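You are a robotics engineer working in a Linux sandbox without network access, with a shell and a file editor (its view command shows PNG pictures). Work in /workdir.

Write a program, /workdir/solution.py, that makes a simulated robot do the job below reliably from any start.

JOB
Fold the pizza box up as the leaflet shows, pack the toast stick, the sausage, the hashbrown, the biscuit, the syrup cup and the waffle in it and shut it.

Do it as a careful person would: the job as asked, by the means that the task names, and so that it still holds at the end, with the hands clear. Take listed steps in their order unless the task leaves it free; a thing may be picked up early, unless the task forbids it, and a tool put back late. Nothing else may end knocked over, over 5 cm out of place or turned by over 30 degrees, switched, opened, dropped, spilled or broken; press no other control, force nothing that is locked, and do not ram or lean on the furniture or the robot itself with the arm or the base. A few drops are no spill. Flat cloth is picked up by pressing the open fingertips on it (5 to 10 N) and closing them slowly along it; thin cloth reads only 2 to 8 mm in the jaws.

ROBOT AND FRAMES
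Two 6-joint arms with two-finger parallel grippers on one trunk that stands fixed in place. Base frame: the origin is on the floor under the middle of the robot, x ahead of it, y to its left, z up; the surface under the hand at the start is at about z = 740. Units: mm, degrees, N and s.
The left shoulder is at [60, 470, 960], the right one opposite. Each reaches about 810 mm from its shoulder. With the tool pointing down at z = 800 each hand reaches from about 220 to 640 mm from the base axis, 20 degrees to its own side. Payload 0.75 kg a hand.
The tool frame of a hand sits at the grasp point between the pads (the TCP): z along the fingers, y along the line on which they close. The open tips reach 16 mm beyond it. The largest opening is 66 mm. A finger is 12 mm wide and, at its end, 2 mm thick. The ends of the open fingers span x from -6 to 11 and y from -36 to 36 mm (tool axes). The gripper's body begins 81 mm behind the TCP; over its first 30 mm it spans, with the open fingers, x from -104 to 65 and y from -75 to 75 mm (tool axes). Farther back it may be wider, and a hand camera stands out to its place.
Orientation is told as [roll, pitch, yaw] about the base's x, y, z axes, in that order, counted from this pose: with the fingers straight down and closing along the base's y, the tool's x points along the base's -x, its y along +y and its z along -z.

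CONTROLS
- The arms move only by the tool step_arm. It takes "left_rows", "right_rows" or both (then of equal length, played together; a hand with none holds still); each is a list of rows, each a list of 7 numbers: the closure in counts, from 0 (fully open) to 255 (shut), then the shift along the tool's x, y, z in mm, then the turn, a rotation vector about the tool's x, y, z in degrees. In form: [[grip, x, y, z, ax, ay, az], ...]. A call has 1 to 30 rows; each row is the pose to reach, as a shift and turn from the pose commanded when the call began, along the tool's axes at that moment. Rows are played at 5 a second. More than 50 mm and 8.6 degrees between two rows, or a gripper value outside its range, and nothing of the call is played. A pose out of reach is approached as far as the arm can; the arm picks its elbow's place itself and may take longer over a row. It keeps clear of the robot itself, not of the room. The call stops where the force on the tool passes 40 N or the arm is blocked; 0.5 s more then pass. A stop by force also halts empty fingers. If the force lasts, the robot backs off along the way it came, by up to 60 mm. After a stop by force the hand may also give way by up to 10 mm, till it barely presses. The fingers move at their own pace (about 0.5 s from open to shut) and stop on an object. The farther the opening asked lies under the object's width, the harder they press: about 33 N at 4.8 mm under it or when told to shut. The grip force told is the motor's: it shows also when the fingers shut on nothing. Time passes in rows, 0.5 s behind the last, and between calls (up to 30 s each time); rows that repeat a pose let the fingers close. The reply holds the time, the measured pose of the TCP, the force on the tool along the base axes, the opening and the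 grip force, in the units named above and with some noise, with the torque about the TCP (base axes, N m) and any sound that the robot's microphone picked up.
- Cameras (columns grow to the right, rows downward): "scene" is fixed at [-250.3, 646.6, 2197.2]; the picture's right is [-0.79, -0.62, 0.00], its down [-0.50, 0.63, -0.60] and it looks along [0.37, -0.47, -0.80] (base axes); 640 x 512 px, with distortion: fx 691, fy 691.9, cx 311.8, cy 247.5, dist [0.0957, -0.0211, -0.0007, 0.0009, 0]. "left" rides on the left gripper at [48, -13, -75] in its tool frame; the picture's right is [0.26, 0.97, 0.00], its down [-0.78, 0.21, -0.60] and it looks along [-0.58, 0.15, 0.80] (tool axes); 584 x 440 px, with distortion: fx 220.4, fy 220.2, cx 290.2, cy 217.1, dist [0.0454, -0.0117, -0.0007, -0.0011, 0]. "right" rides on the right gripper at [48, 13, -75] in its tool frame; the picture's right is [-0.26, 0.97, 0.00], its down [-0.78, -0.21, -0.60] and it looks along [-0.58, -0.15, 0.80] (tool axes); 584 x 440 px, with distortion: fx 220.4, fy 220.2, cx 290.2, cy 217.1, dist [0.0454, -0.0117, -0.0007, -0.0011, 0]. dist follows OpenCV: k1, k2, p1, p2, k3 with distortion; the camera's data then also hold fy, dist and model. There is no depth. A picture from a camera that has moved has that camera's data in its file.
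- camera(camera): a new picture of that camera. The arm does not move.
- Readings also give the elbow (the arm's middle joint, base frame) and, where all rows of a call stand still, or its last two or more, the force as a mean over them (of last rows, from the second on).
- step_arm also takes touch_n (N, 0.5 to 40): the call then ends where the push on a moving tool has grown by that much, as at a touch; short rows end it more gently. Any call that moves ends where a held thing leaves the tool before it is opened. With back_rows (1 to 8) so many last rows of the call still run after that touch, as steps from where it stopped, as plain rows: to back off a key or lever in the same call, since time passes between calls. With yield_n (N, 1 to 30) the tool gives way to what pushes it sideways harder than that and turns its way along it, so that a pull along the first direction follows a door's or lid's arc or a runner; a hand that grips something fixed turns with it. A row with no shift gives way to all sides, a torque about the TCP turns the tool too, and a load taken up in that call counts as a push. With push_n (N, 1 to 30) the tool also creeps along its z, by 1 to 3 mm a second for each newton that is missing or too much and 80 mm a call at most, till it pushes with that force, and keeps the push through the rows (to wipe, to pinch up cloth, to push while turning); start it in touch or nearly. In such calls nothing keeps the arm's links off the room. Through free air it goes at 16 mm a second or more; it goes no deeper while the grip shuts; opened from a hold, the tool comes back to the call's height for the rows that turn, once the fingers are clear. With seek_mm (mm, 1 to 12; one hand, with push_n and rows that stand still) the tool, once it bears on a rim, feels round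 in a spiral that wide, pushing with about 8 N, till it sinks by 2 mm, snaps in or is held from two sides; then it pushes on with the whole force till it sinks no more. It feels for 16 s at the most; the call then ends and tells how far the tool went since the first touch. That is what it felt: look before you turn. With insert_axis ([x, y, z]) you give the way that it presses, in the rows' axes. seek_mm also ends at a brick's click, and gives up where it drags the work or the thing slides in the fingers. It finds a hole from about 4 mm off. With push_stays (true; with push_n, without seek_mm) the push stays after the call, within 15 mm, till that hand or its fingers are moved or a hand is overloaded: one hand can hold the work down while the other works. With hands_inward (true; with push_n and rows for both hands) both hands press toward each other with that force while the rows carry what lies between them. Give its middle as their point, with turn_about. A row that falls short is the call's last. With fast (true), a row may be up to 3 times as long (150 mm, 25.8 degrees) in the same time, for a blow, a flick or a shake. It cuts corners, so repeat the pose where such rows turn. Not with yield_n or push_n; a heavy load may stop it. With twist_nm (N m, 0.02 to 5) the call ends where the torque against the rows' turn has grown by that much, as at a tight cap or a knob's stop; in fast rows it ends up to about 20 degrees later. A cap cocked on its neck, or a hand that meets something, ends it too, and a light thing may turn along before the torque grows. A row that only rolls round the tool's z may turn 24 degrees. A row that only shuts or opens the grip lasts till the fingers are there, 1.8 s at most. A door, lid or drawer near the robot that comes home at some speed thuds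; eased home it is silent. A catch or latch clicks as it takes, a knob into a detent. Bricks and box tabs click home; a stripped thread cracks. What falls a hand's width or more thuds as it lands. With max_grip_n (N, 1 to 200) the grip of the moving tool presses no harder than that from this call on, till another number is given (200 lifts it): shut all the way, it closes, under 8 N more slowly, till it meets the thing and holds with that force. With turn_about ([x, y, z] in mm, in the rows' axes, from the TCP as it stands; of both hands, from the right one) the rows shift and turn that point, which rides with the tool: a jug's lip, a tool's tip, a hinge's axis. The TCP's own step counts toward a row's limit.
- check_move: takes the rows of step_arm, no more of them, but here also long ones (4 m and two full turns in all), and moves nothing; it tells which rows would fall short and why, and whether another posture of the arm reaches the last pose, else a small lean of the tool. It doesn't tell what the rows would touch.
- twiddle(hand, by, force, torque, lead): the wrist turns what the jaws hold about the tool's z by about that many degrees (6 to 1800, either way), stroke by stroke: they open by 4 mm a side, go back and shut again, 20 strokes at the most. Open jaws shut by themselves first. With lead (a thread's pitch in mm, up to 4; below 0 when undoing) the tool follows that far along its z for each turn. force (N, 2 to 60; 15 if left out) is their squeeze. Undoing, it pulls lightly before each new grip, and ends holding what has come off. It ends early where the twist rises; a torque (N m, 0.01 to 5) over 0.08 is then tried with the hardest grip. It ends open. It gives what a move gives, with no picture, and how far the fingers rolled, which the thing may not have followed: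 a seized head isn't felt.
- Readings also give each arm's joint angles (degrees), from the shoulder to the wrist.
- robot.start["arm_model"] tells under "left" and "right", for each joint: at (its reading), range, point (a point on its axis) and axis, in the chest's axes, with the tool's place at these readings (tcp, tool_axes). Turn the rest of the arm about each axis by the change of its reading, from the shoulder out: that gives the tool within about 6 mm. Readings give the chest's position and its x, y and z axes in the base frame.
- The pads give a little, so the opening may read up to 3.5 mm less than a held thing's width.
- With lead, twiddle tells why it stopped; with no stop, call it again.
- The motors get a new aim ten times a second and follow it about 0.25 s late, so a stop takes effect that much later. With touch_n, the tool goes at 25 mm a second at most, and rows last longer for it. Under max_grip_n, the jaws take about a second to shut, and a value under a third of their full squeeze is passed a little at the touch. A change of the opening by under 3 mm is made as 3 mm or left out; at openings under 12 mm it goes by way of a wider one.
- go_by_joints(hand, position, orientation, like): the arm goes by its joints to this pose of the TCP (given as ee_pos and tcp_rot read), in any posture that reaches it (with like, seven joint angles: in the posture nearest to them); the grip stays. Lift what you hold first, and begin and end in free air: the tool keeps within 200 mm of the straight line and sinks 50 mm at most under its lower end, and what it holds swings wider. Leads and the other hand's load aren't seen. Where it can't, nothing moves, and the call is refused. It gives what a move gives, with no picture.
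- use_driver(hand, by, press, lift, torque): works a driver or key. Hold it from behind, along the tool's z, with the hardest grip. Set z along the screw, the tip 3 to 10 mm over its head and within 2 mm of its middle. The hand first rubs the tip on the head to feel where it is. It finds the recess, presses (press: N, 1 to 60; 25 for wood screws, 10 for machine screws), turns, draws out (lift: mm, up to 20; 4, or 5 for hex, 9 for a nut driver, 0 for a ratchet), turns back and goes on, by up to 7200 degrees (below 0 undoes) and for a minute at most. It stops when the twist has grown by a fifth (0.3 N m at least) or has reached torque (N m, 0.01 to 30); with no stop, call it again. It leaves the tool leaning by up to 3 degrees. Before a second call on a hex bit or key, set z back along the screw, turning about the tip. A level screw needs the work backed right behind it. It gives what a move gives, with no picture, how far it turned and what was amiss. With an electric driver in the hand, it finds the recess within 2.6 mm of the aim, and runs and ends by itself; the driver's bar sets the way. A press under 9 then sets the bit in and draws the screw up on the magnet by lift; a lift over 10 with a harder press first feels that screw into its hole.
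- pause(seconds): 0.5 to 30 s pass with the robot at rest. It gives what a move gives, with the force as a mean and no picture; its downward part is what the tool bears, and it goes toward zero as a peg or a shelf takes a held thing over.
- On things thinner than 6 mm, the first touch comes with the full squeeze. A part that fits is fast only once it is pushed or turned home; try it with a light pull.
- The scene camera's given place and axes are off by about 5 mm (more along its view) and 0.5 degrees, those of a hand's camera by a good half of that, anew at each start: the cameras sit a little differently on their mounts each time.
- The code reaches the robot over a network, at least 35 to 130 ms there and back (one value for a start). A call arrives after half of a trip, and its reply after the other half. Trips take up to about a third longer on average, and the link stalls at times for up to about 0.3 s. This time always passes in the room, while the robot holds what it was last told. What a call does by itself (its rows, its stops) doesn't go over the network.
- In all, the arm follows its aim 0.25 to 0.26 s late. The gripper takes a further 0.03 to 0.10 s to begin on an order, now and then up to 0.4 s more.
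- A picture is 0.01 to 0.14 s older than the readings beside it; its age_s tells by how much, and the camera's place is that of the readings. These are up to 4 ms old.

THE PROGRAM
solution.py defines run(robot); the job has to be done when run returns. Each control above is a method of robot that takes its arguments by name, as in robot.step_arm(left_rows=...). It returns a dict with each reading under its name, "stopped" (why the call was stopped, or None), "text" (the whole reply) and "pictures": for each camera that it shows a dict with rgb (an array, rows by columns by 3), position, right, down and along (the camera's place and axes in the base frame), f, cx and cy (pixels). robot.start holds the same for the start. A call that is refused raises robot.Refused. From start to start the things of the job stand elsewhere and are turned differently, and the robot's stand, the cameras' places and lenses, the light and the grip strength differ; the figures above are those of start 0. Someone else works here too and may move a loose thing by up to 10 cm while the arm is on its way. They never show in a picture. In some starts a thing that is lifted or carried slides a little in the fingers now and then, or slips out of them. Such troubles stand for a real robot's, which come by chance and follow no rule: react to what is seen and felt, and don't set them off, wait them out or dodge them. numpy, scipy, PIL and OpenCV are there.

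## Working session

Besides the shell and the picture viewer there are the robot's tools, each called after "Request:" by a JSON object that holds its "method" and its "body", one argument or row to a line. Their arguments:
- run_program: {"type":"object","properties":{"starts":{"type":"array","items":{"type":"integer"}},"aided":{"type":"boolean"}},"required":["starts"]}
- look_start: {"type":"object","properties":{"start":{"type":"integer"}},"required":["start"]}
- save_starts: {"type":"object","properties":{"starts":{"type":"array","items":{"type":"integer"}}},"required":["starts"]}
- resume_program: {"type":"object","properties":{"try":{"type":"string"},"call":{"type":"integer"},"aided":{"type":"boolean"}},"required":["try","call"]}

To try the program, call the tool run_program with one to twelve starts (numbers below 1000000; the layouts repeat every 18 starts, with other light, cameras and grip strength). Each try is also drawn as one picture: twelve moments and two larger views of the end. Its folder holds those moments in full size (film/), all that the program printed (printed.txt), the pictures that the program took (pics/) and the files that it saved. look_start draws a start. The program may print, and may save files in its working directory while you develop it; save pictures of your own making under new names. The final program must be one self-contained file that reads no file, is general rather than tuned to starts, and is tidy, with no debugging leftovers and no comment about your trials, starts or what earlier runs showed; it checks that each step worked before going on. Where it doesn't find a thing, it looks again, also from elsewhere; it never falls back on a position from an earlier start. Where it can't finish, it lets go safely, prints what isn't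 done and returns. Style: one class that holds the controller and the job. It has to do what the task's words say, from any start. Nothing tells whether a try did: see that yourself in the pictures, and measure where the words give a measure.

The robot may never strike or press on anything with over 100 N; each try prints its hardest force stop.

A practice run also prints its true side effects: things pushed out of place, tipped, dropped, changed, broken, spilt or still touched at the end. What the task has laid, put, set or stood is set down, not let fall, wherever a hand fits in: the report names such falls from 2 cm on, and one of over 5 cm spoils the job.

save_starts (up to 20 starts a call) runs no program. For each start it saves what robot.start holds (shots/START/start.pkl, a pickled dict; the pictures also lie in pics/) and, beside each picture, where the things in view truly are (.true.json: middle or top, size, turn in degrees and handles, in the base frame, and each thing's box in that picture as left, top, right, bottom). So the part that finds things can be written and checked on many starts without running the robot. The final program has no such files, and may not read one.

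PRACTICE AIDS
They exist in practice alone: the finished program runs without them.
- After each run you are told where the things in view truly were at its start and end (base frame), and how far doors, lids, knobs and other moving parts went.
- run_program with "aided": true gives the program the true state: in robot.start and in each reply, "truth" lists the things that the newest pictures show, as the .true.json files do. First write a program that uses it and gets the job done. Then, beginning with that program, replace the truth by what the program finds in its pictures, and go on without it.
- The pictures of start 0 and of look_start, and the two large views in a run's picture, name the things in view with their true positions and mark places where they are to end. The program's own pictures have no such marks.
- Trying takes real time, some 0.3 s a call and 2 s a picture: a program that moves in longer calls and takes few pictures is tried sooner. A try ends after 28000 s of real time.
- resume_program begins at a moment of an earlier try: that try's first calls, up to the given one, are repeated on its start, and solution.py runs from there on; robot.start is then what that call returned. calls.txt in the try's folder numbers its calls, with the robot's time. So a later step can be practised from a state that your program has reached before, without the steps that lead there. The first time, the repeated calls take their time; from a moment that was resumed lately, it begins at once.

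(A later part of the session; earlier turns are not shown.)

Request:
{"method": "run_program", "body": {
  "starts": [342,343,344,345,347,348,349,350,352,354,355,356]
}}

```text
start 342: the program ran to its end; ended at 2130 s after 937 calls; force stops 3, the hardest at 40 N; side effects: none; picture: runs/085_start342/film.png
truly, at the start (base frame, mm): pizza box middle [384.0, -298.0, 741.0], turned 172.0 degrees; toast stick middle [312.0, 92.0, 762.0], turned -100.0 degrees; sausage middle [373.0, 90.0, 762.0], turned -105.0 degrees; hashbrown middle [459.0, 108.0, 760.0], turned -14.0 degrees; biscuit middle [440.0, 20.0, 764.0], turned -102.0 degrees; syrup cup middle [552.0, 89.0, 763.0], turned -102.0 degrees; waffle middle [526.0, 2.0, 760.0], turned -99.0 degrees; pizza box left side middle [506.0, -316.0, 741.0], turned to 0.0 degrees (shut 90.0, open 0.0); pizza box left back ear middle [487.0, -443.0, 741.0], turned to 0.0 degrees (shut 90.0, open 0.0); pizza box back wall middle [366.0, -425.0, 741.0], turned to -0.0 degrees (shut 90.0, open 0.0); pizza box left front ear middle [525.0, -190.0, 741.0], turned to -0.0 degrees (shut 90.0, open 0.0); pizza box front wall middle [403.0, -172.0, 741.0], turned to -0.0 degrees (shut 90.0, open 0.0); serving board middle [425.0, 69.0, 746.0], turned -102.0 degrees; pizza box wall top middle [408.0, -142.0, 741.0], turned to -0.0 degrees (shut 90.0, open 0.0); pizza box right side middle [263.0, -280.0, 741.0], turned to 0.0 degrees (shut 90.0, open 0.0); pizza box inner wall middle [412.0, -113.0, 741.0], turned to 0.0 degrees (shut 90.0, open 0.0)
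truly, at the end (base frame, mm): pizza box middle [343.0, -150.0, 741.0], turned -165.0 degrees; toast stick middle [307.0, -207.0, 753.0], turned -74.0 degrees; pizza box inside top [344.0, -152.0, 743.0], turned -165.0 degrees; sausage middle [347.0, -206.0, 753.0], turned -75.0 degrees; hashbrown middle [398.0, -189.0, 751.0], turned 104.0 degrees; biscuit middle [280.0, -106.0, 755.0], turned -25.0 degrees; syrup cup middle [332.0, -128.0, 754.0], turned -130.0 degrees; waffle middle [382.0, -99.0, 751.0], turned -163.0 degrees
truly, parts that move: pizza box left side turns from 90 (shut) to 0 (open) degrees: 0 at the start, 0 to 152.5 on the way, 90.1 at the end; pizza box left back ear turns from 90 (shut) to 0 (open) degrees: 0 at the start, -50.6 to 160.1 on the way, 93.2 at the end; pizza box back wall turns from 90 (shut) to 0 (open) degrees: -0 at the start, -0.2 to 90.5 on the way, 89.7 at the end; pizza box left front ear turns from 90 (shut) to 0 (open) degrees: -0 at the start, -50.6 to 143.2 on the way, 89.6 at the end; pizza box front wall turns from 90 (shut) to 0 (open) degrees: -0 at the start, -0.2 to 90.5 on the way, 89.6 at the end; pizza box wall top turns from 90 (shut) to 0 (open) degrees: -0 at the start, -0.3 to 80.6 on the way, 78 at the end; pizza box right side turns from 90 (shut) to 0 (open) degrees: 0 at the start, 0 to 148.1 on the way, 89.4 at the end; pizza box inner wall turns from 90 (shut) to 0 (open) degrees: 0 at the start, 0 to 137.5 on the way, 101.1 at the end
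The box is folded, packed and shut.

start 343: the program ran to its end; ended at 2188 s after 1003 calls; force stops 2, the hardest at 40 N; side effects: none; picture: runs/085_start343/film.png
truly, at the start (base frame, mm): pizza box middle [410.0, -128.0, 741.0], turned 153.0 degrees; toast stick middle [383.0, 187.0, 762.0], turned 5.0 degrees; pizza box inside top [410.0, -129.0, 743.0], turned 153.0 degrees; sausage middle [370.0, 247.0, 762.0], turned 0.0 degrees; hashbrown middle [331.0, 325.0, 760.0], turned 91.0 degrees; biscuit middle [421.0, 329.0, 764.0], turned 3.0 degrees; syrup cup middle [326.0, 420.0, 763.0], turned 3.0 degrees; waffle middle [416.0, 416.0, 760.0], turned 6.0 degrees; pizza box right front ear middle [360.0, 42.0, 741.0], turned to -0.0 degrees (shut 90.0, open 0.0); pizza box right side middle [301.0, -71.0, 741.0], turned to 0.0 degrees (shut 90.0, open 0.0); pizza box front wall middle [469.0, -14.0, 741.0], turned to -0.0 degrees (shut 90.0, open 0.0); pizza box wall top middle [483.0, 13.0, 741.0], turned to -0.0 degrees (shut 90.0, open 0.0); pizza box inner wall middle [496.0, 39.0, 741.0], turned to 0.0 degrees (shut 90.0, open 0.0); serving board middle [377.0, 302.0, 746.0], turned 3.0 degrees; pizza box right back ear middle [243.0, -185.0, 741.0], turned to 0.0 degrees (shut 90.0, open 0.0); pizza box back wall middle [352.0, -242.0, 741.0], turned to -0.0 degrees (shut 90.0, open 0.0)
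truly, at the end (base frame, mm): pizza box middle [391.0, -42.0, 741.0], turned -176.0 degrees; toast stick middle [343.0, -86.0, 753.0], turned 93.0 degrees; pizza box inside top [391.0, -44.0, 743.0], turned -176.0 degrees; sausage middle [387.0, -92.0, 753.0], turned 94.0 degrees; hashbrown middle [437.0, -92.0, 751.0], turned 94.0 degrees; biscuit middle [342.0, 5.0, 755.0], turned -68.0 degrees; syrup cup middle [390.0, -21.0, 754.0], turned 7.0 degrees; waffle middle [441.0, 3.0, 751.0], turned -87.0 degrees
truly, parts that move: pizza box right front ear turns from 90 (shut) to 0 (open) degrees: -0 at the start, -26.8 to 142.7 on the way, 89.6 at the end; pizza box right side turns from 90 (shut) to 0 (open) degrees: 0 at the start, 0 to 147.3 on the way, 89.8 at the end; pizza box front wall turns from 90 (shut) to 0 (open) degrees: -0 at the start, -0.3 to 90.5 on the way, 89.6 at the end; pizza box wall top turns from 90 (shut) to 0 (open) degrees: -0 at the start, -0.1 to 80.3 on the way, 77.7 at the end; pizza box inner wall turns from 90 (shut) to 0 (open) degrees: 0 at the start, -0.1 to 139.3 on the way, 101.4 at the end; pizza box right back ear turns from 90 (shut) to 0 (open) degrees: 0 at the start, -27.2 to 160 on the way, 89.6 at the end; pizza box back wall turns from 90 (shut) to 0 (open) degrees: -0 at the start, -1 to 90.6 on the way, 87.7 at the end; pizza box left lid wing turns from 90 (shut) to 0 (open) degrees: 0 at the start, 0 to 163.9 on the way, 96.9 at the end
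The box is folded, packed and shut.

start 344: the program ran to its end; ended at 3194 s after 1442 calls; force stops 1, the hardest at 42 N; side effects: none; picture: runs/085_start344/film.png
truly, at the start (base frame, mm): pizza box middle [432.0, -237.0, 741.0], turned 166.0 degrees; toast stick middle [558.0, 60.0, 762.0], turned 71.0 degrees; pizza box inside top [432.0, -238.0, 743.0], turned 166.0 degrees; sausage middle [499.0, 72.0, 762.0], turned 66.0 degrees; hashbrown middle [412.0, 68.0, 760.0], turned 157.0 degrees; biscuit middle [444.0, 152.0, 764.0], turned 69.0 degrees; syrup cup middle [323.0, 102.0, 763.0], turned 69.0 degrees; waffle middle [362.0, 183.0, 760.0], turned 72.0 degrees; pizza box right front ear middle [343.0, -83.0, 741.0], turned to -0.0 degrees (shut 90.0, open 0.0); pizza box right side middle [313.0, -207.0, 741.0], turned to 0.0 degrees (shut 90.0, open 0.0); serving board middle [451.0, 101.0, 746.0], turned 69.0 degrees; pizza box front wall middle [463.0, -112.0, 741.0], turned to -0.0 degrees (shut 90.0, open 0.0); pizza box wall top middle [470.0, -83.0, 741.0], turned to -0.0 degrees (shut 90.0, open 0.0); pizza box inner wall middle [477.0, -55.0, 741.0], turned to 0.0 degrees (shut 90.0, open 0.0); pizza box right back ear middle [282.0, -331.0, 741.0], turned to 0.0 degrees (shut 90.0, open 0.0); pizza box back wall middle [401.0, -361.0, 741.0], turned to -0.0 degrees (shut 90.0, open 0.0)
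truly, at the end (base frame, mm): pizza box middle [323.0, -131.0, 741.0], turned -150.0 degrees; toast stick middle [300.0, -194.0, 753.0], turned 120.0 degrees; biscuit middle [250.0, -122.0, 755.0], turned 50.0 degrees
truly, parts that move: pizza box right front ear turns from 90 (shut) to 0 (open) degrees: -0 at the start, -22.2 to 144.1 on the way, 89.9 at the end; pizza box right side turns from 90 (shut) to 0 (open) degrees: 0 at the start, 0 to 144.2 on the way, 89.5 at the end; pizza box front wall turns from 90 (shut) to 0 (open) degrees: -0 at the start, -0.3 to 93.7 on the way, 89.6 at the end; pizza box wall top turns from 90 (shut) to 0 (open) degrees: -0 at the start, -0.1 to 80.3 on the way, 78.3 at the end; pizza box inner wall turns from 90 (shut) to 0 (open) degrees: 0 at the start, -0.3 to 135.1 on the way, 100.8 at the end; pizza box right back ear turns from 90 (shut) to 0 (open) degrees: 0 at the start, -22.2 to 157.9 on the way, 90 at the end; pizza box back wall turns from 90 (shut) to 0 (open) degrees: -0 at the start, -0.5 to 90.6 on the way, 87.7 at the end; pizza box lid flap turns from 90 (shut) to 0 (open) degrees: 0 at the start, 0 to 113.4 on the way, 86.2 at the end
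The box is folded, packed and shut.

start 345: the program ran to its end; ended at 1321 s after 565 calls; force stops 0; side effects: none; picture: runs/085_start345/film.png
truly, at the start (base frame, mm): pizza box middle [350.0, -251.0, 741.0], turned -167.0 degrees; toast stick middle [305.0, 97.0, 762.0], turned -37.0 degrees; pizza box inside top [351.0, -253.0, 743.0], turned -167.0 degrees; sausage middle [335.0, 150.0, 762.0], turned -42.0 degrees; hashbrown middle [358.0, 235.0, 760.0], turned 49.0 degrees; biscuit middle [428.0, 178.0, 764.0], turned -39.0 degrees; syrup cup middle [417.0, 309.0, 763.0], turned -39.0 degrees; waffle middle [482.0, 246.0, 760.0], turned -36.0 degrees; pizza box inner wall middle [308.0, -68.0, 741.0], turned to -0.0 degrees (shut 90.0, open 0.0); pizza box wall top middle [315.0, -97.0, 741.0], turned to -0.0 degrees (shut 90.0, open 0.0); pizza box front wall middle [321.0, -126.0, 741.0], turned to -0.0 degrees (shut 90.0, open 0.0); pizza box left front ear middle [441.0, -99.0, 741.0], turned to -0.0 degrees (shut 90.0, open 0.0); serving board middle [377.0, 187.0, 746.0], turned -39.0 degrees; pizza box right front ear middle [202.0, -155.0, 741.0], turned to -0.0 degrees (shut 90.0, open 0.0); pizza box left side middle [470.0, -223.0, 741.0], turned to 0.0 degrees (shut 90.0, open 0.0); pizza box right side middle [230.0, -279.0, 741.0], turned to 0.0 degrees (shut 90.0, open 0.0)
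truly, at the end (base frame, mm): pizza box middle [308.0, -181.0, 742.0], turned 178.0 degrees; toast stick middle [305.0, 97.0, 762.0], turned -37.0 degrees; pizza box inside top [308.0, -183.0, 743.0], turned 178.0 degrees; sausage middle [335.0, 150.0, 762.0], turned -42.0 degrees; hashbrown middle [358.0, 235.0, 760.0], turned 49.0 degrees; biscuit middle [428.0, 178.0, 764.0], turned -39.0 degrees; syrup cup middle [417.0, 309.0, 763.0], turned -39.0 degrees; waffle middle [482.0, 246.0, 760.0], turned -36.0 degrees; pizza box left back ear middle [372.0, -287.0, 769.0], turned to 80.3 degrees (shut 90.0, open 0.0); pizza box right back ear middle [236.0, -284.0, 769.0], turned to 76.9 degrees (shut 90.0, open 0.0); pizza box back wall middle [303.0, -309.0, 742.0], turned to -0.1 degrees (shut 90.0, open 0.0); pizza box left side middle [405.0, -185.0, 768.0], turned to 88.5 degrees (shut 90.0, open 0.0); pizza box right side middle [211.0, -178.0, 768.0], turned to 88.5 degrees (shut 90.0, open 0.0); pizza box wall top middle [311.0, -83.0, 796.0], turned to 71.2 degrees (shut 90.0, open 0.0); pizza box lid middle [299.0, -432.0, 741.0], turned to 0.1 degrees (shut 90.0, open 0.0); pizza box inner wall middle [311.0, -87.0, 771.0], turned to 107.6 degrees (shut 90.0, open 0.0)
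truly, parts that move: pizza box inner wall turns from 90 (shut) to 0 (open) degrees: -0 at the start, -0.1 to 126.5 on the way, 107.6 at the end; pizza box wall top turns from 90 (shut) to 0 (open) degrees: -0 at the start, -1 to 74.4 on the way, 71.2 at the end; pizza box front wall turns from 90 (shut) to 0 (open) degrees: -0 at the start, -0.2 to 90.7 on the way, 89.8 at the end; pizza box left front ear turns from 90 (shut) to 0 (open) degrees: -0 at the start, -18 to 141.7 on the way, 89.6 at the end; pizza box right front ear turns from 90 (shut) to 0 (open) degrees: -0 at the start, -24.9 to 141 on the way, 89.6 at the end; pizza box left side turns from 90 (shut) to 0 (open) degrees: 0 at the start, 0 to 144.1 on the way, 88.5 at the end; pizza box right side turns from 90 (shut) to 0 (open) degrees: 0 at the start, 0 to 146.7 on the way, 88.5 at the end; pizza box lid flap turns from 90 (shut) to 0 (open) degrees: 0 at the start, 0 to 0.1 on the way, 0.1 at the end
Stopped because the box can't be found. Not done: folding the front wall, folding the wings and the flap, raising the back wall and the lid, packing the foods, shutting the lid.

start 347: the program ran to its end; ended at 2165 s after 990 calls; force stops 1, the hardest at 40 N; side effects: none; picture: runs/085_start347/film.png
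truly, at the start (base frame, mm): pizza box middle [422.0, -227.0, 741.0], turned -172.0 degrees; toast stick middle [284.0, 95.0, 762.0], turned -84.0 degrees; pizza box inside top [422.0, -229.0, 743.0], turned -172.0 degrees; sausage middle [343.0, 110.0, 762.0], turned -89.0 degrees; hashbrown middle [420.0, 151.0, 760.0], turned 2.0 degrees; biscuit middle [427.0, 61.0, 764.0], turned -86.0 degrees; syrup cup middle [514.0, 158.0, 763.0], turned -86.0 degrees; waffle middle [513.0, 68.0, 760.0], turned -83.0 degrees; pizza box front wall middle [405.0, -100.0, 741.0], turned to -0.0 degrees (shut 90.0, open 0.0); pizza box right side middle [299.0, -243.0, 741.0], turned to 0.0 degrees (shut 90.0, open 0.0); pizza box wall top middle [401.0, -70.0, 741.0], turned to -0.0 degrees (shut 90.0, open 0.0); serving board middle [398.0, 104.0, 746.0], turned -86.0 degrees; pizza box right front ear middle [283.0, -117.0, 741.0], turned to -0.0 degrees (shut 90.0, open 0.0); pizza box left side middle [544.0, -211.0, 741.0], turned to 0.0 degrees (shut 90.0, open 0.0); pizza box inner wall middle [397.0, -41.0, 741.0], turned to 0.0 degrees (shut 90.0, open 0.0); pizza box back wall middle [438.0, -354.0, 741.0], turned to -0.0 degrees (shut 90.0, open 0.0)
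truly, at the end (base frame, mm): pizza box middle [385.0, -95.0, 741.0], turned -176.0 degrees; toast stick middle [337.0, -141.0, 753.0], turned -86.0 degrees; pizza box inside top [385.0, -97.0, 743.0], turned -176.0 degrees; sausage middle [377.0, -145.0, 753.0], turned 95.0 degrees; hashbrown middle [433.0, -147.0, 751.0], turned -86.0 degrees; biscuit middle [327.0, -46.0, 755.0], turned -21.0 degrees; syrup cup middle [373.0, -74.0, 754.0], turned -94.0 degrees; waffle middle [431.0, -49.0, 751.0], turned -84.0 degrees
truly, parts that move: pizza box front wall turns from 90 (shut) to 0 (open) degrees: -0 at the start, -1.5 to 92.7 on the way, 89.6 at the end; pizza box right side turns from 90 (shut) to 0 (open) degrees: 0 at the start, 0 to 147.9 on the way, 89.5 at the end; pizza box wall top turns from 90 (shut) to 0 (open) degrees: -0 at the start, -3.5 to 80.2 on the way, 78 at the end; pizza box right front ear turns from 90 (shut) to 0 (open) degrees: -0 at the start, -32.4 to 144 on the way, 89.6 at the end; pizza box left side turns from 90 (shut) to 0 (open) degrees: 0 at the start, 0 to 141.8 on the way, 89.5 at the end; pizza box inner wall turns from 90 (shut) to 0 (open) degrees: 0 at the start, 0 to 124.4 on the way, 101.1 at the end; pizza box back wall turns from 90 (shut) to 0 (open) degrees: -0 at the start, -0.7 to 90.5 on the way, 89.3 at the end; pizza box lid flap turns from 90 (shut) to 0 (open) degrees: 0 at the start, 0 to 125.9 on the way, 87.4 at the end
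The box is folded, packed and shut.

start 348: the program ran to its end; ended at 2829 s after 1312 calls; force stops 0; side effects: none; picture: runs/085_start348/film.png
truly, at the start (base frame, mm): pizza box middle [407.0, -210.0, 741.0], turned -178.0 degrees; toast stick middle [352.0, 288.0, 762.0], turned -163.0 degrees; pizza box inside top [407.0, -211.0, 743.0], turned -178.0 degrees; sausage middle [377.0, 233.0, 762.0], turned -168.0 degrees; hashbrown middle [431.0, 164.0, 760.0], turned -77.0 degrees; biscuit middle [343.0, 141.0, 764.0], turned -165.0 degrees; syrup cup middle [454.0, 72.0, 763.0], turned -165.0 degrees; waffle middle [365.0, 57.0, 760.0], turned -162.0 degrees; serving board middle [381.0, 177.0, 746.0], turned -165.0 degrees; pizza box right front ear middle [279.0, -87.0, 741.0], turned to -0.0 degrees (shut 90.0, open 0.0); pizza box front wall middle [402.0, -82.0, 741.0], turned to -0.0 degrees (shut 90.0, open 0.0); pizza box wall top middle [401.0, -52.0, 741.0], turned to -0.0 degrees (shut 90.0, open 0.0); pizza box inner wall middle [400.0, -22.0, 741.0], turned to 0.0 degrees (shut 90.0, open 0.0); pizza box right side middle [284.0, -214.0, 741.0], turned to 0.0 degrees (shut 90.0, open 0.0); pizza box left front ear middle [525.0, -78.0, 741.0], turned to -0.0 degrees (shut 90.0, open 0.0); pizza box left side middle [530.0, -205.0, 741.0], turned to 0.0 degrees (shut 90.0, open 0.0)
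truly, at the end (base frame, mm): pizza box middle [393.0, -82.0, 741.0], turned -170.0 degrees; toast stick middle [350.0, -132.0, 753.0], turned -80.0 degrees; pizza box inside top [393.0, -84.0, 743.0], turned -170.0 degrees; sausage middle [390.0, -133.0, 753.0], turned -80.0 degrees; hashbrown middle [446.0, -128.0, 751.0], turned -80.0 degrees; biscuit middle [330.0, -43.0, 755.0], turned 159.0 degrees; syrup cup middle [383.0, -58.0, 754.0], turned -156.0 degrees; waffle middle [434.0, -34.0, 751.0], turned 99.0 degrees
truly, parts that move: pizza box right front ear turns from 90 (shut) to 0 (open) degrees: -0 at the start, -28.1 to 145.6 on the way, 89.6 at the end; pizza box front wall turns from 90 (shut) to 0 (open) degrees: -0 at the start, -0.2 to 90.5 on the way, 89.6 at the end; pizza box wall top turns from 90 (shut) to 0 (open) degrees: -0 at the start, -0.8 to 80.3 on the way, 77.8 at the end; pizza box inner wall turns from 90 (shut) to 0 (open) degrees: 0 at the start, -0.1 to 137.2 on the way, 101.3 at the end; pizza box right side turns from 90 (shut) to 0 (open) degrees: 0 at the start, 0 to 148.2 on the way, 89.6 at the end; pizza box left front ear turns from 90 (shut) to 0 (open) degrees: -0 at the start, -18.2 to 142.9 on the way, 89.6 at the end; pizza box left side turns from 90 (shut) to 0 (open) degrees: 0 at the start, 0 to 144.2 on the way, 89.5 at the end; pizza box lid flap turns from 90 (shut) to 0 (open) degrees: 0 at the start, -0.1 to 137.2 on the way, 87 at the end
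The box is folded, packed and shut.

start 349: the program ran to its end; ended at 2522 s after 1075 calls; force stops 1, the hardest at 40 N; side effects: none; picture: runs/085_start349/film.png
truly, at the start (base frame, mm): pizza box middle [388.0, -264.0, 741.0], turned -169.0 degrees; toast stick middle [285.0, 131.0, 762.0], turned -76.0 degrees; pizza box inside top [388.0, -266.0, 743.0], turned -169.0 degrees; sausage middle [342.0, 153.0, 762.0], turned -81.0 degrees; hashbrown middle [413.0, 203.0, 760.0], turned 10.0 degrees; biscuit middle [432.0, 115.0, 764.0], turned -78.0 degrees; syrup cup middle [506.0, 223.0, 763.0], turned -78.0 degrees; waffle middle [517.0, 133.0, 760.0], turned -75.0 degrees; pizza box inner wall middle [352.0, -80.0, 741.0], turned to 0.0 degrees (shut 90.0, open 0.0); pizza box wall top middle [358.0, -109.0, 741.0], turned to -0.0 degrees (shut 90.0, open 0.0); pizza box front wall middle [363.0, -138.0, 741.0], turned to -0.0 degrees (shut 90.0, open 0.0); pizza box right front ear middle [243.0, -162.0, 741.0], turned to -0.0 degrees (shut 90.0, open 0.0); pizza box left front ear middle [484.0, -116.0, 741.0], turned to -0.0 degrees (shut 90.0, open 0.0); pizza box right side middle [267.0, -287.0, 741.0], turned to 0.0 degrees (shut 90.0, open 0.0); serving board middle [398.0, 154.0, 746.0], turned -78.0 degrees; pizza box left side middle [509.0, -241.0, 741.0], turned to 0.0 degrees (shut 90.0, open 0.0)
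truly, at the end (base frame, mm): pizza box middle [384.0, -50.0, 741.0], turned -169.0 degrees; toast stick middle [343.0, -103.0, 753.0], turned -79.0 degrees; pizza box inside top [384.0, -51.0, 743.0], turned -169.0 degrees; sausage middle [384.0, -102.0, 753.0], turned -79.0 degrees; hashbrown middle [438.0, -96.0, 751.0], turned -79.0 degrees; biscuit middle [325.0, -14.0, 755.0], turned -112.0 degrees; syrup cup middle [377.0, -28.0, 754.0], turned -82.0 degrees; waffle middle [432.0, 2.0, 751.0], turned 12.0 degrees
truly, parts that move: pizza box inner wall turns from 90 (shut) to 0 (open) degrees: 0 at the start, -0.1 to 125.2 on the way, 100.3 at the end; pizza box wall top turns from 90 (shut) to 0 (open) degrees: -0 at the start, -0.7 to 80.4 on the way, 78.8 at the end; pizza box front wall turns from 90 (shut) to 0 (open) degrees: -0 at the start, -0.2 to 90.5 on the way, 89.6 at the end; pizza box right front ear turns from 90 (shut) to 0 (open) degrees: -0 at the start, -30 to 145.3 on the way, 89.6 at the end; pizza box left front ear turns from 90 (shut) to 0 (open) degrees: -0 at the start, -46.4 to 142.9 on the way, 89.6 at the end; pizza box right side turns from 90 (shut) to 0 (open) degrees: 0 at the start, 0 to 147.4 on the way, 89.6 at the end; pizza box left side turns from 90 (shut) to 0 (open) degrees: 0 at the start, 0 to 151.4 on the way, 89.6 at the end; pizza box lid flap turns from 90 (shut) to 0 (open) degrees: 0 at the start, 0 to 139.5 on the way, 86 at the end
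The box is folded, packed and shut.

start 350: the program ran to its end; ended at 2969 s after 1403 calls; force stops 1, the hardest at 40 N; side effects: none; picture: runs/085_start350/film.png
truly, at the start (base frame, mm): pizza box middle [347.0, -325.0, 741.0], turned -166.0 degrees; toast stick middle [320.0, -27.0, 762.0], turned -24.0 degrees; pizza box inside top [347.0, -327.0, 743.0], turned -166.0 degrees; sausage middle [338.0, 32.0, 762.0], turned -29.0 degrees; hashbrown middle [342.0, 119.0, 760.0], turned 62.0 degrees; biscuit middle [423.0, 79.0, 764.0], turned -26.0 degrees; syrup cup middle [384.0, 204.0, 763.0], turned -26.0 degrees; waffle middle [461.0, 157.0, 760.0], turned -23.0 degrees; pizza box left front ear middle [436.0, -172.0, 741.0], turned to -0.0 degrees (shut 90.0, open 0.0); pizza box front wall middle [316.0, -201.0, 741.0], turned to -0.0 degrees (shut 90.0, open 0.0); pizza box wall top middle [309.0, -172.0, 741.0], turned to -0.0 degrees (shut 90.0, open 0.0); pizza box inner wall middle [302.0, -143.0, 741.0], turned to 0.0 degrees (shut 90.0, open 0.0); serving board middle [371.0, 77.0, 746.0], turned -26.0 degrees; pizza box left side middle [467.0, -295.0, 741.0], turned to 0.0 degrees (shut 90.0, open 0.0); pizza box right front ear middle [197.0, -231.0, 741.0], turned to -0.0 degrees (shut 90.0, open 0.0); pizza box right side middle [227.0, -355.0, 741.0], turned to 0.0 degrees (shut 90.0, open 0.0)
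truly, at the end (base frame, mm): pizza box middle [375.0, -204.0, 741.0], turned -174.0 degrees; toast stick middle [327.0, -251.0, 753.0], turned -84.0 degrees; pizza box inside top [375.0, -206.0, 743.0], turned -174.0 degrees; sausage middle [370.0, -253.0, 753.0], turned -84.0 degrees; hashbrown middle [425.0, -250.0, 751.0], turned 96.0 degrees; biscuit middle [318.0, -154.0, 755.0], turned 39.0 degrees; syrup cup middle [371.0, -180.0, 754.0], turned -67.0 degrees; waffle middle [422.0, -156.0, 751.0], turned 5.0 degrees
truly, parts that move: pizza box left front ear turns from 90 (shut) to 0 (open) degrees: -0 at the start, -13 to 143 on the way, 89.6 at the end; pizza box front wall turns from 90 (shut) to 0 (open) degrees: -0 at the start, -0.2 to 90.5 on the way, 89.6 at the end; pizza box wall top turns from 90 (shut) to 0 (open) degrees: -0 at the start, -0 to 80.5 on the way, 77.9 at the end; pizza box inner wall turns from 90 (shut) to 0 (open) degrees: 0 at the start, -0.6 to 133.9 on the way, 101.2 at the end; pizza box left side turns from 90 (shut) to 0 (open) degrees: 0 at the start, 0 to 142.2 on the way, 89.6 at the end; pizza box right front ear turns from 90 (shut) to 0 (open) degrees: -0 at the start, -73.3 to 145.3 on the way, 89.6 at the end; pizza box right side turns from 90 (shut) to 0 (open) degrees: 0 at the start, 0 to 159.4 on the way, 89.6 at the end; pizza box lid flap turns from 90 (shut) to 0 (open) degrees: 0 at the start, 0 to 116.5 on the way, 86.3 at the end
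The box is folded, packed and shut.

start 352: the program ran to its end; ended at 2380 s after 1070 calls; force stops 0; side effects: none; picture: runs/085_start352/film.png
truly, at the start (base frame, mm): pizza box middle [387.0, -380.0, 741.0], turned 155.0 degrees; toast stick middle [300.0, 149.0, 762.0], turned -103.0 degrees; pizza box inside top [386.0, -381.0, 743.0], turned 155.0 degrees; sausage middle [360.0, 143.0, 762.0], turned -108.0 degrees; hashbrown middle [447.0, 156.0, 760.0], turned -17.0 degrees; biscuit middle [424.0, 69.0, 764.0], turned -105.0 degrees; syrup cup middle [539.0, 131.0, 763.0], turned -105.0 degrees; waffle middle [508.0, 47.0, 760.0], turned -102.0 degrees; pizza box right front ear middle [329.0, -212.0, 741.0], turned to -0.0 degrees (shut 90.0, open 0.0); pizza box inner wall middle [466.0, -210.0, 741.0], turned to 0.0 degrees (shut 90.0, open 0.0); pizza box wall top middle [454.0, -236.0, 741.0], turned to -0.0 degrees (shut 90.0, open 0.0); pizza box front wall middle [441.0, -263.0, 741.0], turned to -0.0 degrees (shut 90.0, open 0.0); pizza box right side middle [275.0, -327.0, 741.0], turned to 0.0 degrees (shut 90.0, open 0.0); serving board middle [411.0, 119.0, 746.0], turned -105.0 degrees; pizza box left front ear middle [552.0, -316.0, 741.0], turned to -0.0 degrees (shut 90.0, open 0.0); pizza box left side middle [498.0, -432.0, 741.0], turned to 0.0 degrees (shut 90.0, open 0.0)
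truly, at the end (base frame, mm): pizza box middle [410.0, -102.0, 741.0], turned 178.0 degrees; toast stick middle [358.0, -132.0, 753.0], turned 89.0 degrees; pizza box inside top [410.0, -104.0, 743.0], turned 178.0 degrees; sausage middle [397.0, -149.0, 753.0], turned 90.0 degrees; hashbrown middle [454.0, -153.0, 751.0], turned 89.0 degrees; biscuit middle [361.0, -49.0, 755.0], turned -48.0 degrees; syrup cup middle [405.0, -77.0, 754.0], turned -107.0 degrees; waffle middle [462.0, -67.0, 751.0], turned 180.0 degrees
truly, parts that move: pizza box right front ear turns from 90 (shut) to 0 (open) degrees: -0 at the start, -29.3 to 144.8 on the way, 89.6 at the end; pizza box inner wall turns from 90 (shut) to 0 (open) degrees: 0 at the start, -0.3 to 124.5 on the way, 100 at the end; pizza box wall top turns from 90 (shut) to 0 (open) degrees: -0 at the start, -5.8 to 80.8 on the way, 79.1 at the end; pizza box front wall turns from 90 (shut) to 0 (open) degrees: -0 at the start, -0.2 to 90.6 on the way, 89.6 at the end; pizza box right side turns from 90 (shut) to 0 (open) degrees: 0 at the start, 0 to 148.5 on the way, 89.5 at the end; pizza box left front ear turns from 90 (shut) to 0 (open) degrees: -0 at the start, -20.1 to 141.4 on the way, 89.6 at the end; pizza box left side turns from 90 (shut) to 0 (open) degrees: 0 at the start, 0 to 144.9 on the way, 89.5 at the end; pizza box left lid wing turns from 90 (shut) to 0 (open) degrees: 0 at the start, 0 to 163.8 on the way, 96.9 at the end
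The box is folded, packed and shut.

start 354: the program ran to its end; ended at 43 s after 17 calls; force stops 0; side effects: none; picture: runs/085_start354/film.png
truly, at the start (base frame, mm): pizza box middle [543.0, -251.0, 741.0], turned -175.0 degrees; toast stick middle [453.0, 91.0, 762.0], turned -35.0 degrees; pizza box inside top [543.0, -253.0, 743.0], turned -175.0 degrees; sausage middle [481.0, 145.0, 762.0], turned -40.0 degrees; hashbrown middle [501.0, 230.0, 760.0], turned 51.0 degrees; biscuit middle [573.0, 176.0, 764.0], turned -37.0 degrees; syrup cup middle [558.0, 306.0, 763.0], turned -37.0 degrees; waffle middle [625.0, 246.0, 760.0], turned -34.0 degrees; pizza box right front ear middle [410.0, -134.0, 741.0], turned to -0.0 degrees (shut 90.0, open 0.0); pizza box right side middle [420.0, -261.0, 741.0], turned to 0.0 degrees (shut 90.0, open 0.0); pizza box front wall middle [533.0, -123.0, 741.0], turned to -0.0 degrees (shut 90.0, open 0.0); pizza box wall top middle [531.0, -94.0, 741.0], turned to -0.0 degrees (shut 90.0, open 0.0); pizza box inner wall middle [528.0, -64.0, 741.0], turned to -0.0 degrees (shut 90.0, open 0.0); pizza box right back ear middle [431.0, -388.0, 741.0], turned to 0.0 degrees (shut 90.0, open 0.0); pizza box left front ear middle [656.0, -114.0, 741.0], turned to -0.0 degrees (shut 90.0, open 0.0); pizza box back wall middle [553.0, -379.0, 741.0], turned to -0.0 degrees (shut 90.0, open 0.0)
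truly, at the end (base frame, mm): pizza box middle [543.0, -251.0, 741.0], turned -175.0 degrees; toast stick middle [453.0, 91.0, 762.0], turned -35.0 degrees; pizza box inside top [543.0, -253.0, 743.0], turned -175.0 degrees; sausage middle [481.0, 145.0, 762.0], turned -40.0 degrees; hashbrown middle [501.0, 230.0, 760.0], turned 51.0 degrees; biscuit middle [573.0, 176.0, 764.0], turned -37.0 degrees; syrup cup middle [558.0, 306.0, 763.0], turned -37.0 degrees; waffle middle [625.0, 246.0, 760.0], turned -34.0 degrees; pizza box right side middle [420.0, -261.0, 741.0], turned to 0.0 degrees (shut 90.0, open 0.0); pizza box right back ear middle [431.0, -388.0, 741.0], turned to 0.0 degrees (shut 90.0, open 0.0); pizza box right front ear middle [410.0, -134.0, 741.0], turned to -0.0 degrees (shut 90.0, open 0.0); pizza box right lid wing middle [451.0, -514.0, 741.0], turned to 0.0 degrees (shut 90.0, open 0.0); pizza box back wall middle [553.0, -379.0, 741.0], turned to -0.0 degrees (shut 90.0, open 0.0)
truly, parts that move: pizza box right front ear turns from 90 (shut) to 0 (open) degrees: -0 at the start, -0 to -0 on the way, -0 at the end; pizza box right side turns from 90 (shut) to 0 (open) degrees: 0 at the start, 0 to 0 on the way, 0 at the end; pizza box front wall turns from 90 (shut) to 0 (open) degrees: -0 at the start, -0 to -0 on the way, -0 at the end; pizza box wall top turns from 90 (shut) to 0 (open) degrees: -0 at the start, -0 to -0 on the way, -0 at the end; pizza box inner wall turns from 90 (shut) to 0 (open) degrees: -0 at the start, -0 to -0 on the way, -0 at the end; pizza box right back ear turns from 90 (shut) to 0 (open) degrees: 0 at the start, 0 to 0 on the way, 0 at the end; pizza box left front ear turns from 90 (shut) to 0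 (open) degrees: -0 at the start, -0 to -0 on the way, -0 at the end; pizza box back wall turns from 90 (shut) to 0 (open) degrees: -0 at the start, -0 to -0 on the way, -0 at the end
Stopped because the right hand can't reach [ 563. -143.  870.]. Not done: looking at the blank, folding the side walls, folding the ears, folding the front wall, folding the wings and the flap, raising the back wall and the lid, packing the foods, shutting the lid.

start 355: the program ran to its end; ended at 2470 s after 1094 calls; force stops 0; side effects: none; picture: runs/085_start355/film.png
truly, at the start (base frame, mm): pizza box middle [503.0, -320.0, 741.0], turned 155.0 degrees; toast stick middle [546.0, 15.0, 762.0], turned 19.0 degrees; pizza box inside top [503.0, -321.0, 743.0], turned 155.0 degrees; sausage middle [519.0, 69.0, 762.0], turned 14.0 degrees; hashbrown middle [461.0, 135.0, 760.0], turned 105.0 degrees; biscuit middle [547.0, 162.0, 764.0], turned 17.0 degrees; syrup cup middle [433.0, 226.0, 763.0], turned 17.0 degrees; waffle middle [521.0, 245.0, 760.0], turned 20.0 degrees; pizza box right front ear middle [446.0, -152.0, 741.0], turned to -0.0 degrees (shut 90.0, open 0.0); pizza box right side middle [392.0, -268.0, 741.0], turned to 0.0 degrees (shut 90.0, open 0.0); pizza box front wall middle [558.0, -204.0, 741.0], turned to -0.0 degrees (shut 90.0, open 0.0); pizza box wall top middle [570.0, -177.0, 741.0], turned to -0.0 degrees (shut 90.0, open 0.0); pizza box inner wall middle [583.0, -150.0, 741.0], turned to 0.0 degrees (shut 90.0, open 0.0); pizza box right back ear middle [338.0, -383.0, 741.0], turned to 0.0 degrees (shut 90.0, open 0.0); pizza box back wall middle [449.0, -436.0, 741.0], turned to -0.0 degrees (shut 90.0,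 open 0.0); pizza box left front ear middle [669.0, -256.0, 741.0], turned to -0.0 degrees (shut 90.0, open 0.0)
truly, at the end (base frame, mm): pizza box middle [382.0, -140.0, 741.0], turned 177.0 degrees; toast stick middle [329.0, -176.0, 753.0], turned -93.0 degrees; pizza box inside top [382.0, -141.0, 743.0], turned 177.0 degrees; sausage middle [368.0, -189.0, 753.0], turned -94.0 degrees; hashbrown middle [422.0, -191.0, 751.0], turned 87.0 degrees; biscuit middle [334.0, -87.0, 755.0], turned -30.0 degrees; syrup cup middle [381.0, -124.0, 754.0], turned -135.0 degrees; waffle middle [432.0, -100.0, 751.0], turned 89.0 degrees
truly, parts that move: pizza box right front ear turns from 90 (shut) to 0 (open) degrees: -0 at the start, -27.9 to 144.7 on the way, 89.6 at the end; pizza box right side turns from 90 (shut) to 0 (open) degrees: 0 at the start, 0 to 146.9 on the way, 89.5 at the end; pizza box front wall turns from 90 (shut) to 0 (open) degrees: -0 at the start, -0.2 to 90.6 on the way, 89.6 at the end; pizza box wall top turns from 90 (shut) to 0 (open) degrees: -0 at the start, -0.4 to 82.1 on the way, 79.5 at the end; pizza box inner wall turns from 90 (shut) to 0 (open) degrees: 0 at the start, 0 to 138.1 on the way, 99.6 at the end; pizza box right back ear turns from 90 (shut) to 0 (open) degrees: 0 at the start, -27.9 to 155.4 on the way, 92 at the end; pizza box back wall turns from 90 (shut) to 0 (open) degrees: -0 at the start, -0.5 to 90.6 on the way, 88 at the end; pizza box left front ear turns from 90 (shut) to 0 (open) degrees: -0 at the start, -25.5 to 144.1 on the way, 89.6 at the end
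The box is folded, packed and shut.

start 356: the program ran to its end; ended at 2706 s after 1164 calls; force stops 0; side effects: none; picture: runs/085_start356/film.png
truly, at the start (base frame, mm): pizza box middle [505.0, -280.0, 741.0], turned 157.0 degrees; toast stick middle [430.0, 53.0, 762.0], turned -37.0 degrees; pizza box inside top [505.0, -282.0, 743.0], turned 157.0 degrees; sausage middle [460.0, 106.0, 762.0], turned -42.0 degrees; hashbrown middle [484.0, 190.0, 760.0], turned 49.0 degrees; biscuit middle [554.0, 133.0, 764.0], turned -39.0 degrees; syrup cup middle [544.0, 264.0, 763.0], turned -39.0 degrees; waffle middle [608.0, 201.0, 760.0], turned -36.0 degrees; pizza box right front ear middle [442.0, -115.0, 741.0], turned to -0.0 degrees (shut 90.0, open 0.0); pizza box right side middle [392.0, -232.0, 741.0], turned to 0.0 degrees (shut 90.0, open 0.0); pizza box right back ear middle [342.0, -350.0, 741.0], turned to 0.0 degrees (shut 90.0, open 0.0); pizza box front wall middle [555.0, -162.0, 741.0], turned to -0.0 degrees (shut 90.0, open 0.0); pizza box wall top middle [567.0, -135.0, 741.0], turned to -0.0 degrees (shut 90.0, open 0.0); pizza box inner wall middle [579.0, -108.0, 741.0], turned to 0.0 degrees (shut 90.0, open 0.0); pizza box back wall middle [455.0, -398.0, 741.0], turned to -0.0 degrees (shut 90.0, open 0.0); serving board middle [503.0, 142.0, 746.0], turned -39.0 degrees
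truly, at the end (base frame, mm): pizza box middle [375.0, -130.0, 741.0], turned -173.0 degrees; toast stick middle [328.0, -178.0, 753.0], turned -83.0 degrees; pizza box inside top [375.0, -131.0, 743.0], turned -173.0 degrees; sausage middle [368.0, -182.0, 753.0], turned 97.0 degrees; hashbrown middle [425.0, -176.0, 751.0], turned -83.0 degrees; biscuit middle [315.0, -79.0, 755.0], turned -80.0 degrees; syrup cup middle [363.0, -109.0, 754.0], turned -153.0 degrees; waffle middle [418.0, -79.0, 751.0], turned -81.0 degrees
truly, parts that move: pizza box right front ear turns from 90 (shut) to 0 (open) degrees: -0 at the start, -26.1 to 142.2 on the way, 89.9 at the end; pizza box right side turns from 90 (shut) to 0 (open) degrees: 0 at the start, 0 to 147.1 on the way, 89.5 at the end; pizza box right back ear turns from 90 (shut) to 0 (open) degrees: 0 at the start, -26.5 to 156.1 on the way, 89.5 at the end; pizza box front wall turns from 90 (shut) to 0 (open) degrees: -0 at the start, -0.2 to 91.4 on the way, 89.6 at the end; pizza box wall top turns from 90 (shut) to 0 (open) degrees: -0 at the start, -0.9 to 80.8 on the way, 78.7 at the end; pizza box inner wall turns from 90 (shut) to 0 (open) degrees: 0 at the start, 0 to 126.1 on the way, 100.4 at the end; pizza box back wall turns from 90 (shut) to 0 (open) degrees: -0 at the start, -0.3 to 90.6 on the way, 88 at the end; pizza box lid flap turns from 90 (shut) to 0 (open) degrees: 0 at the start, 0 to 125.5 on the way, 86.5 at the end
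The box is folded, packed and shut.
```

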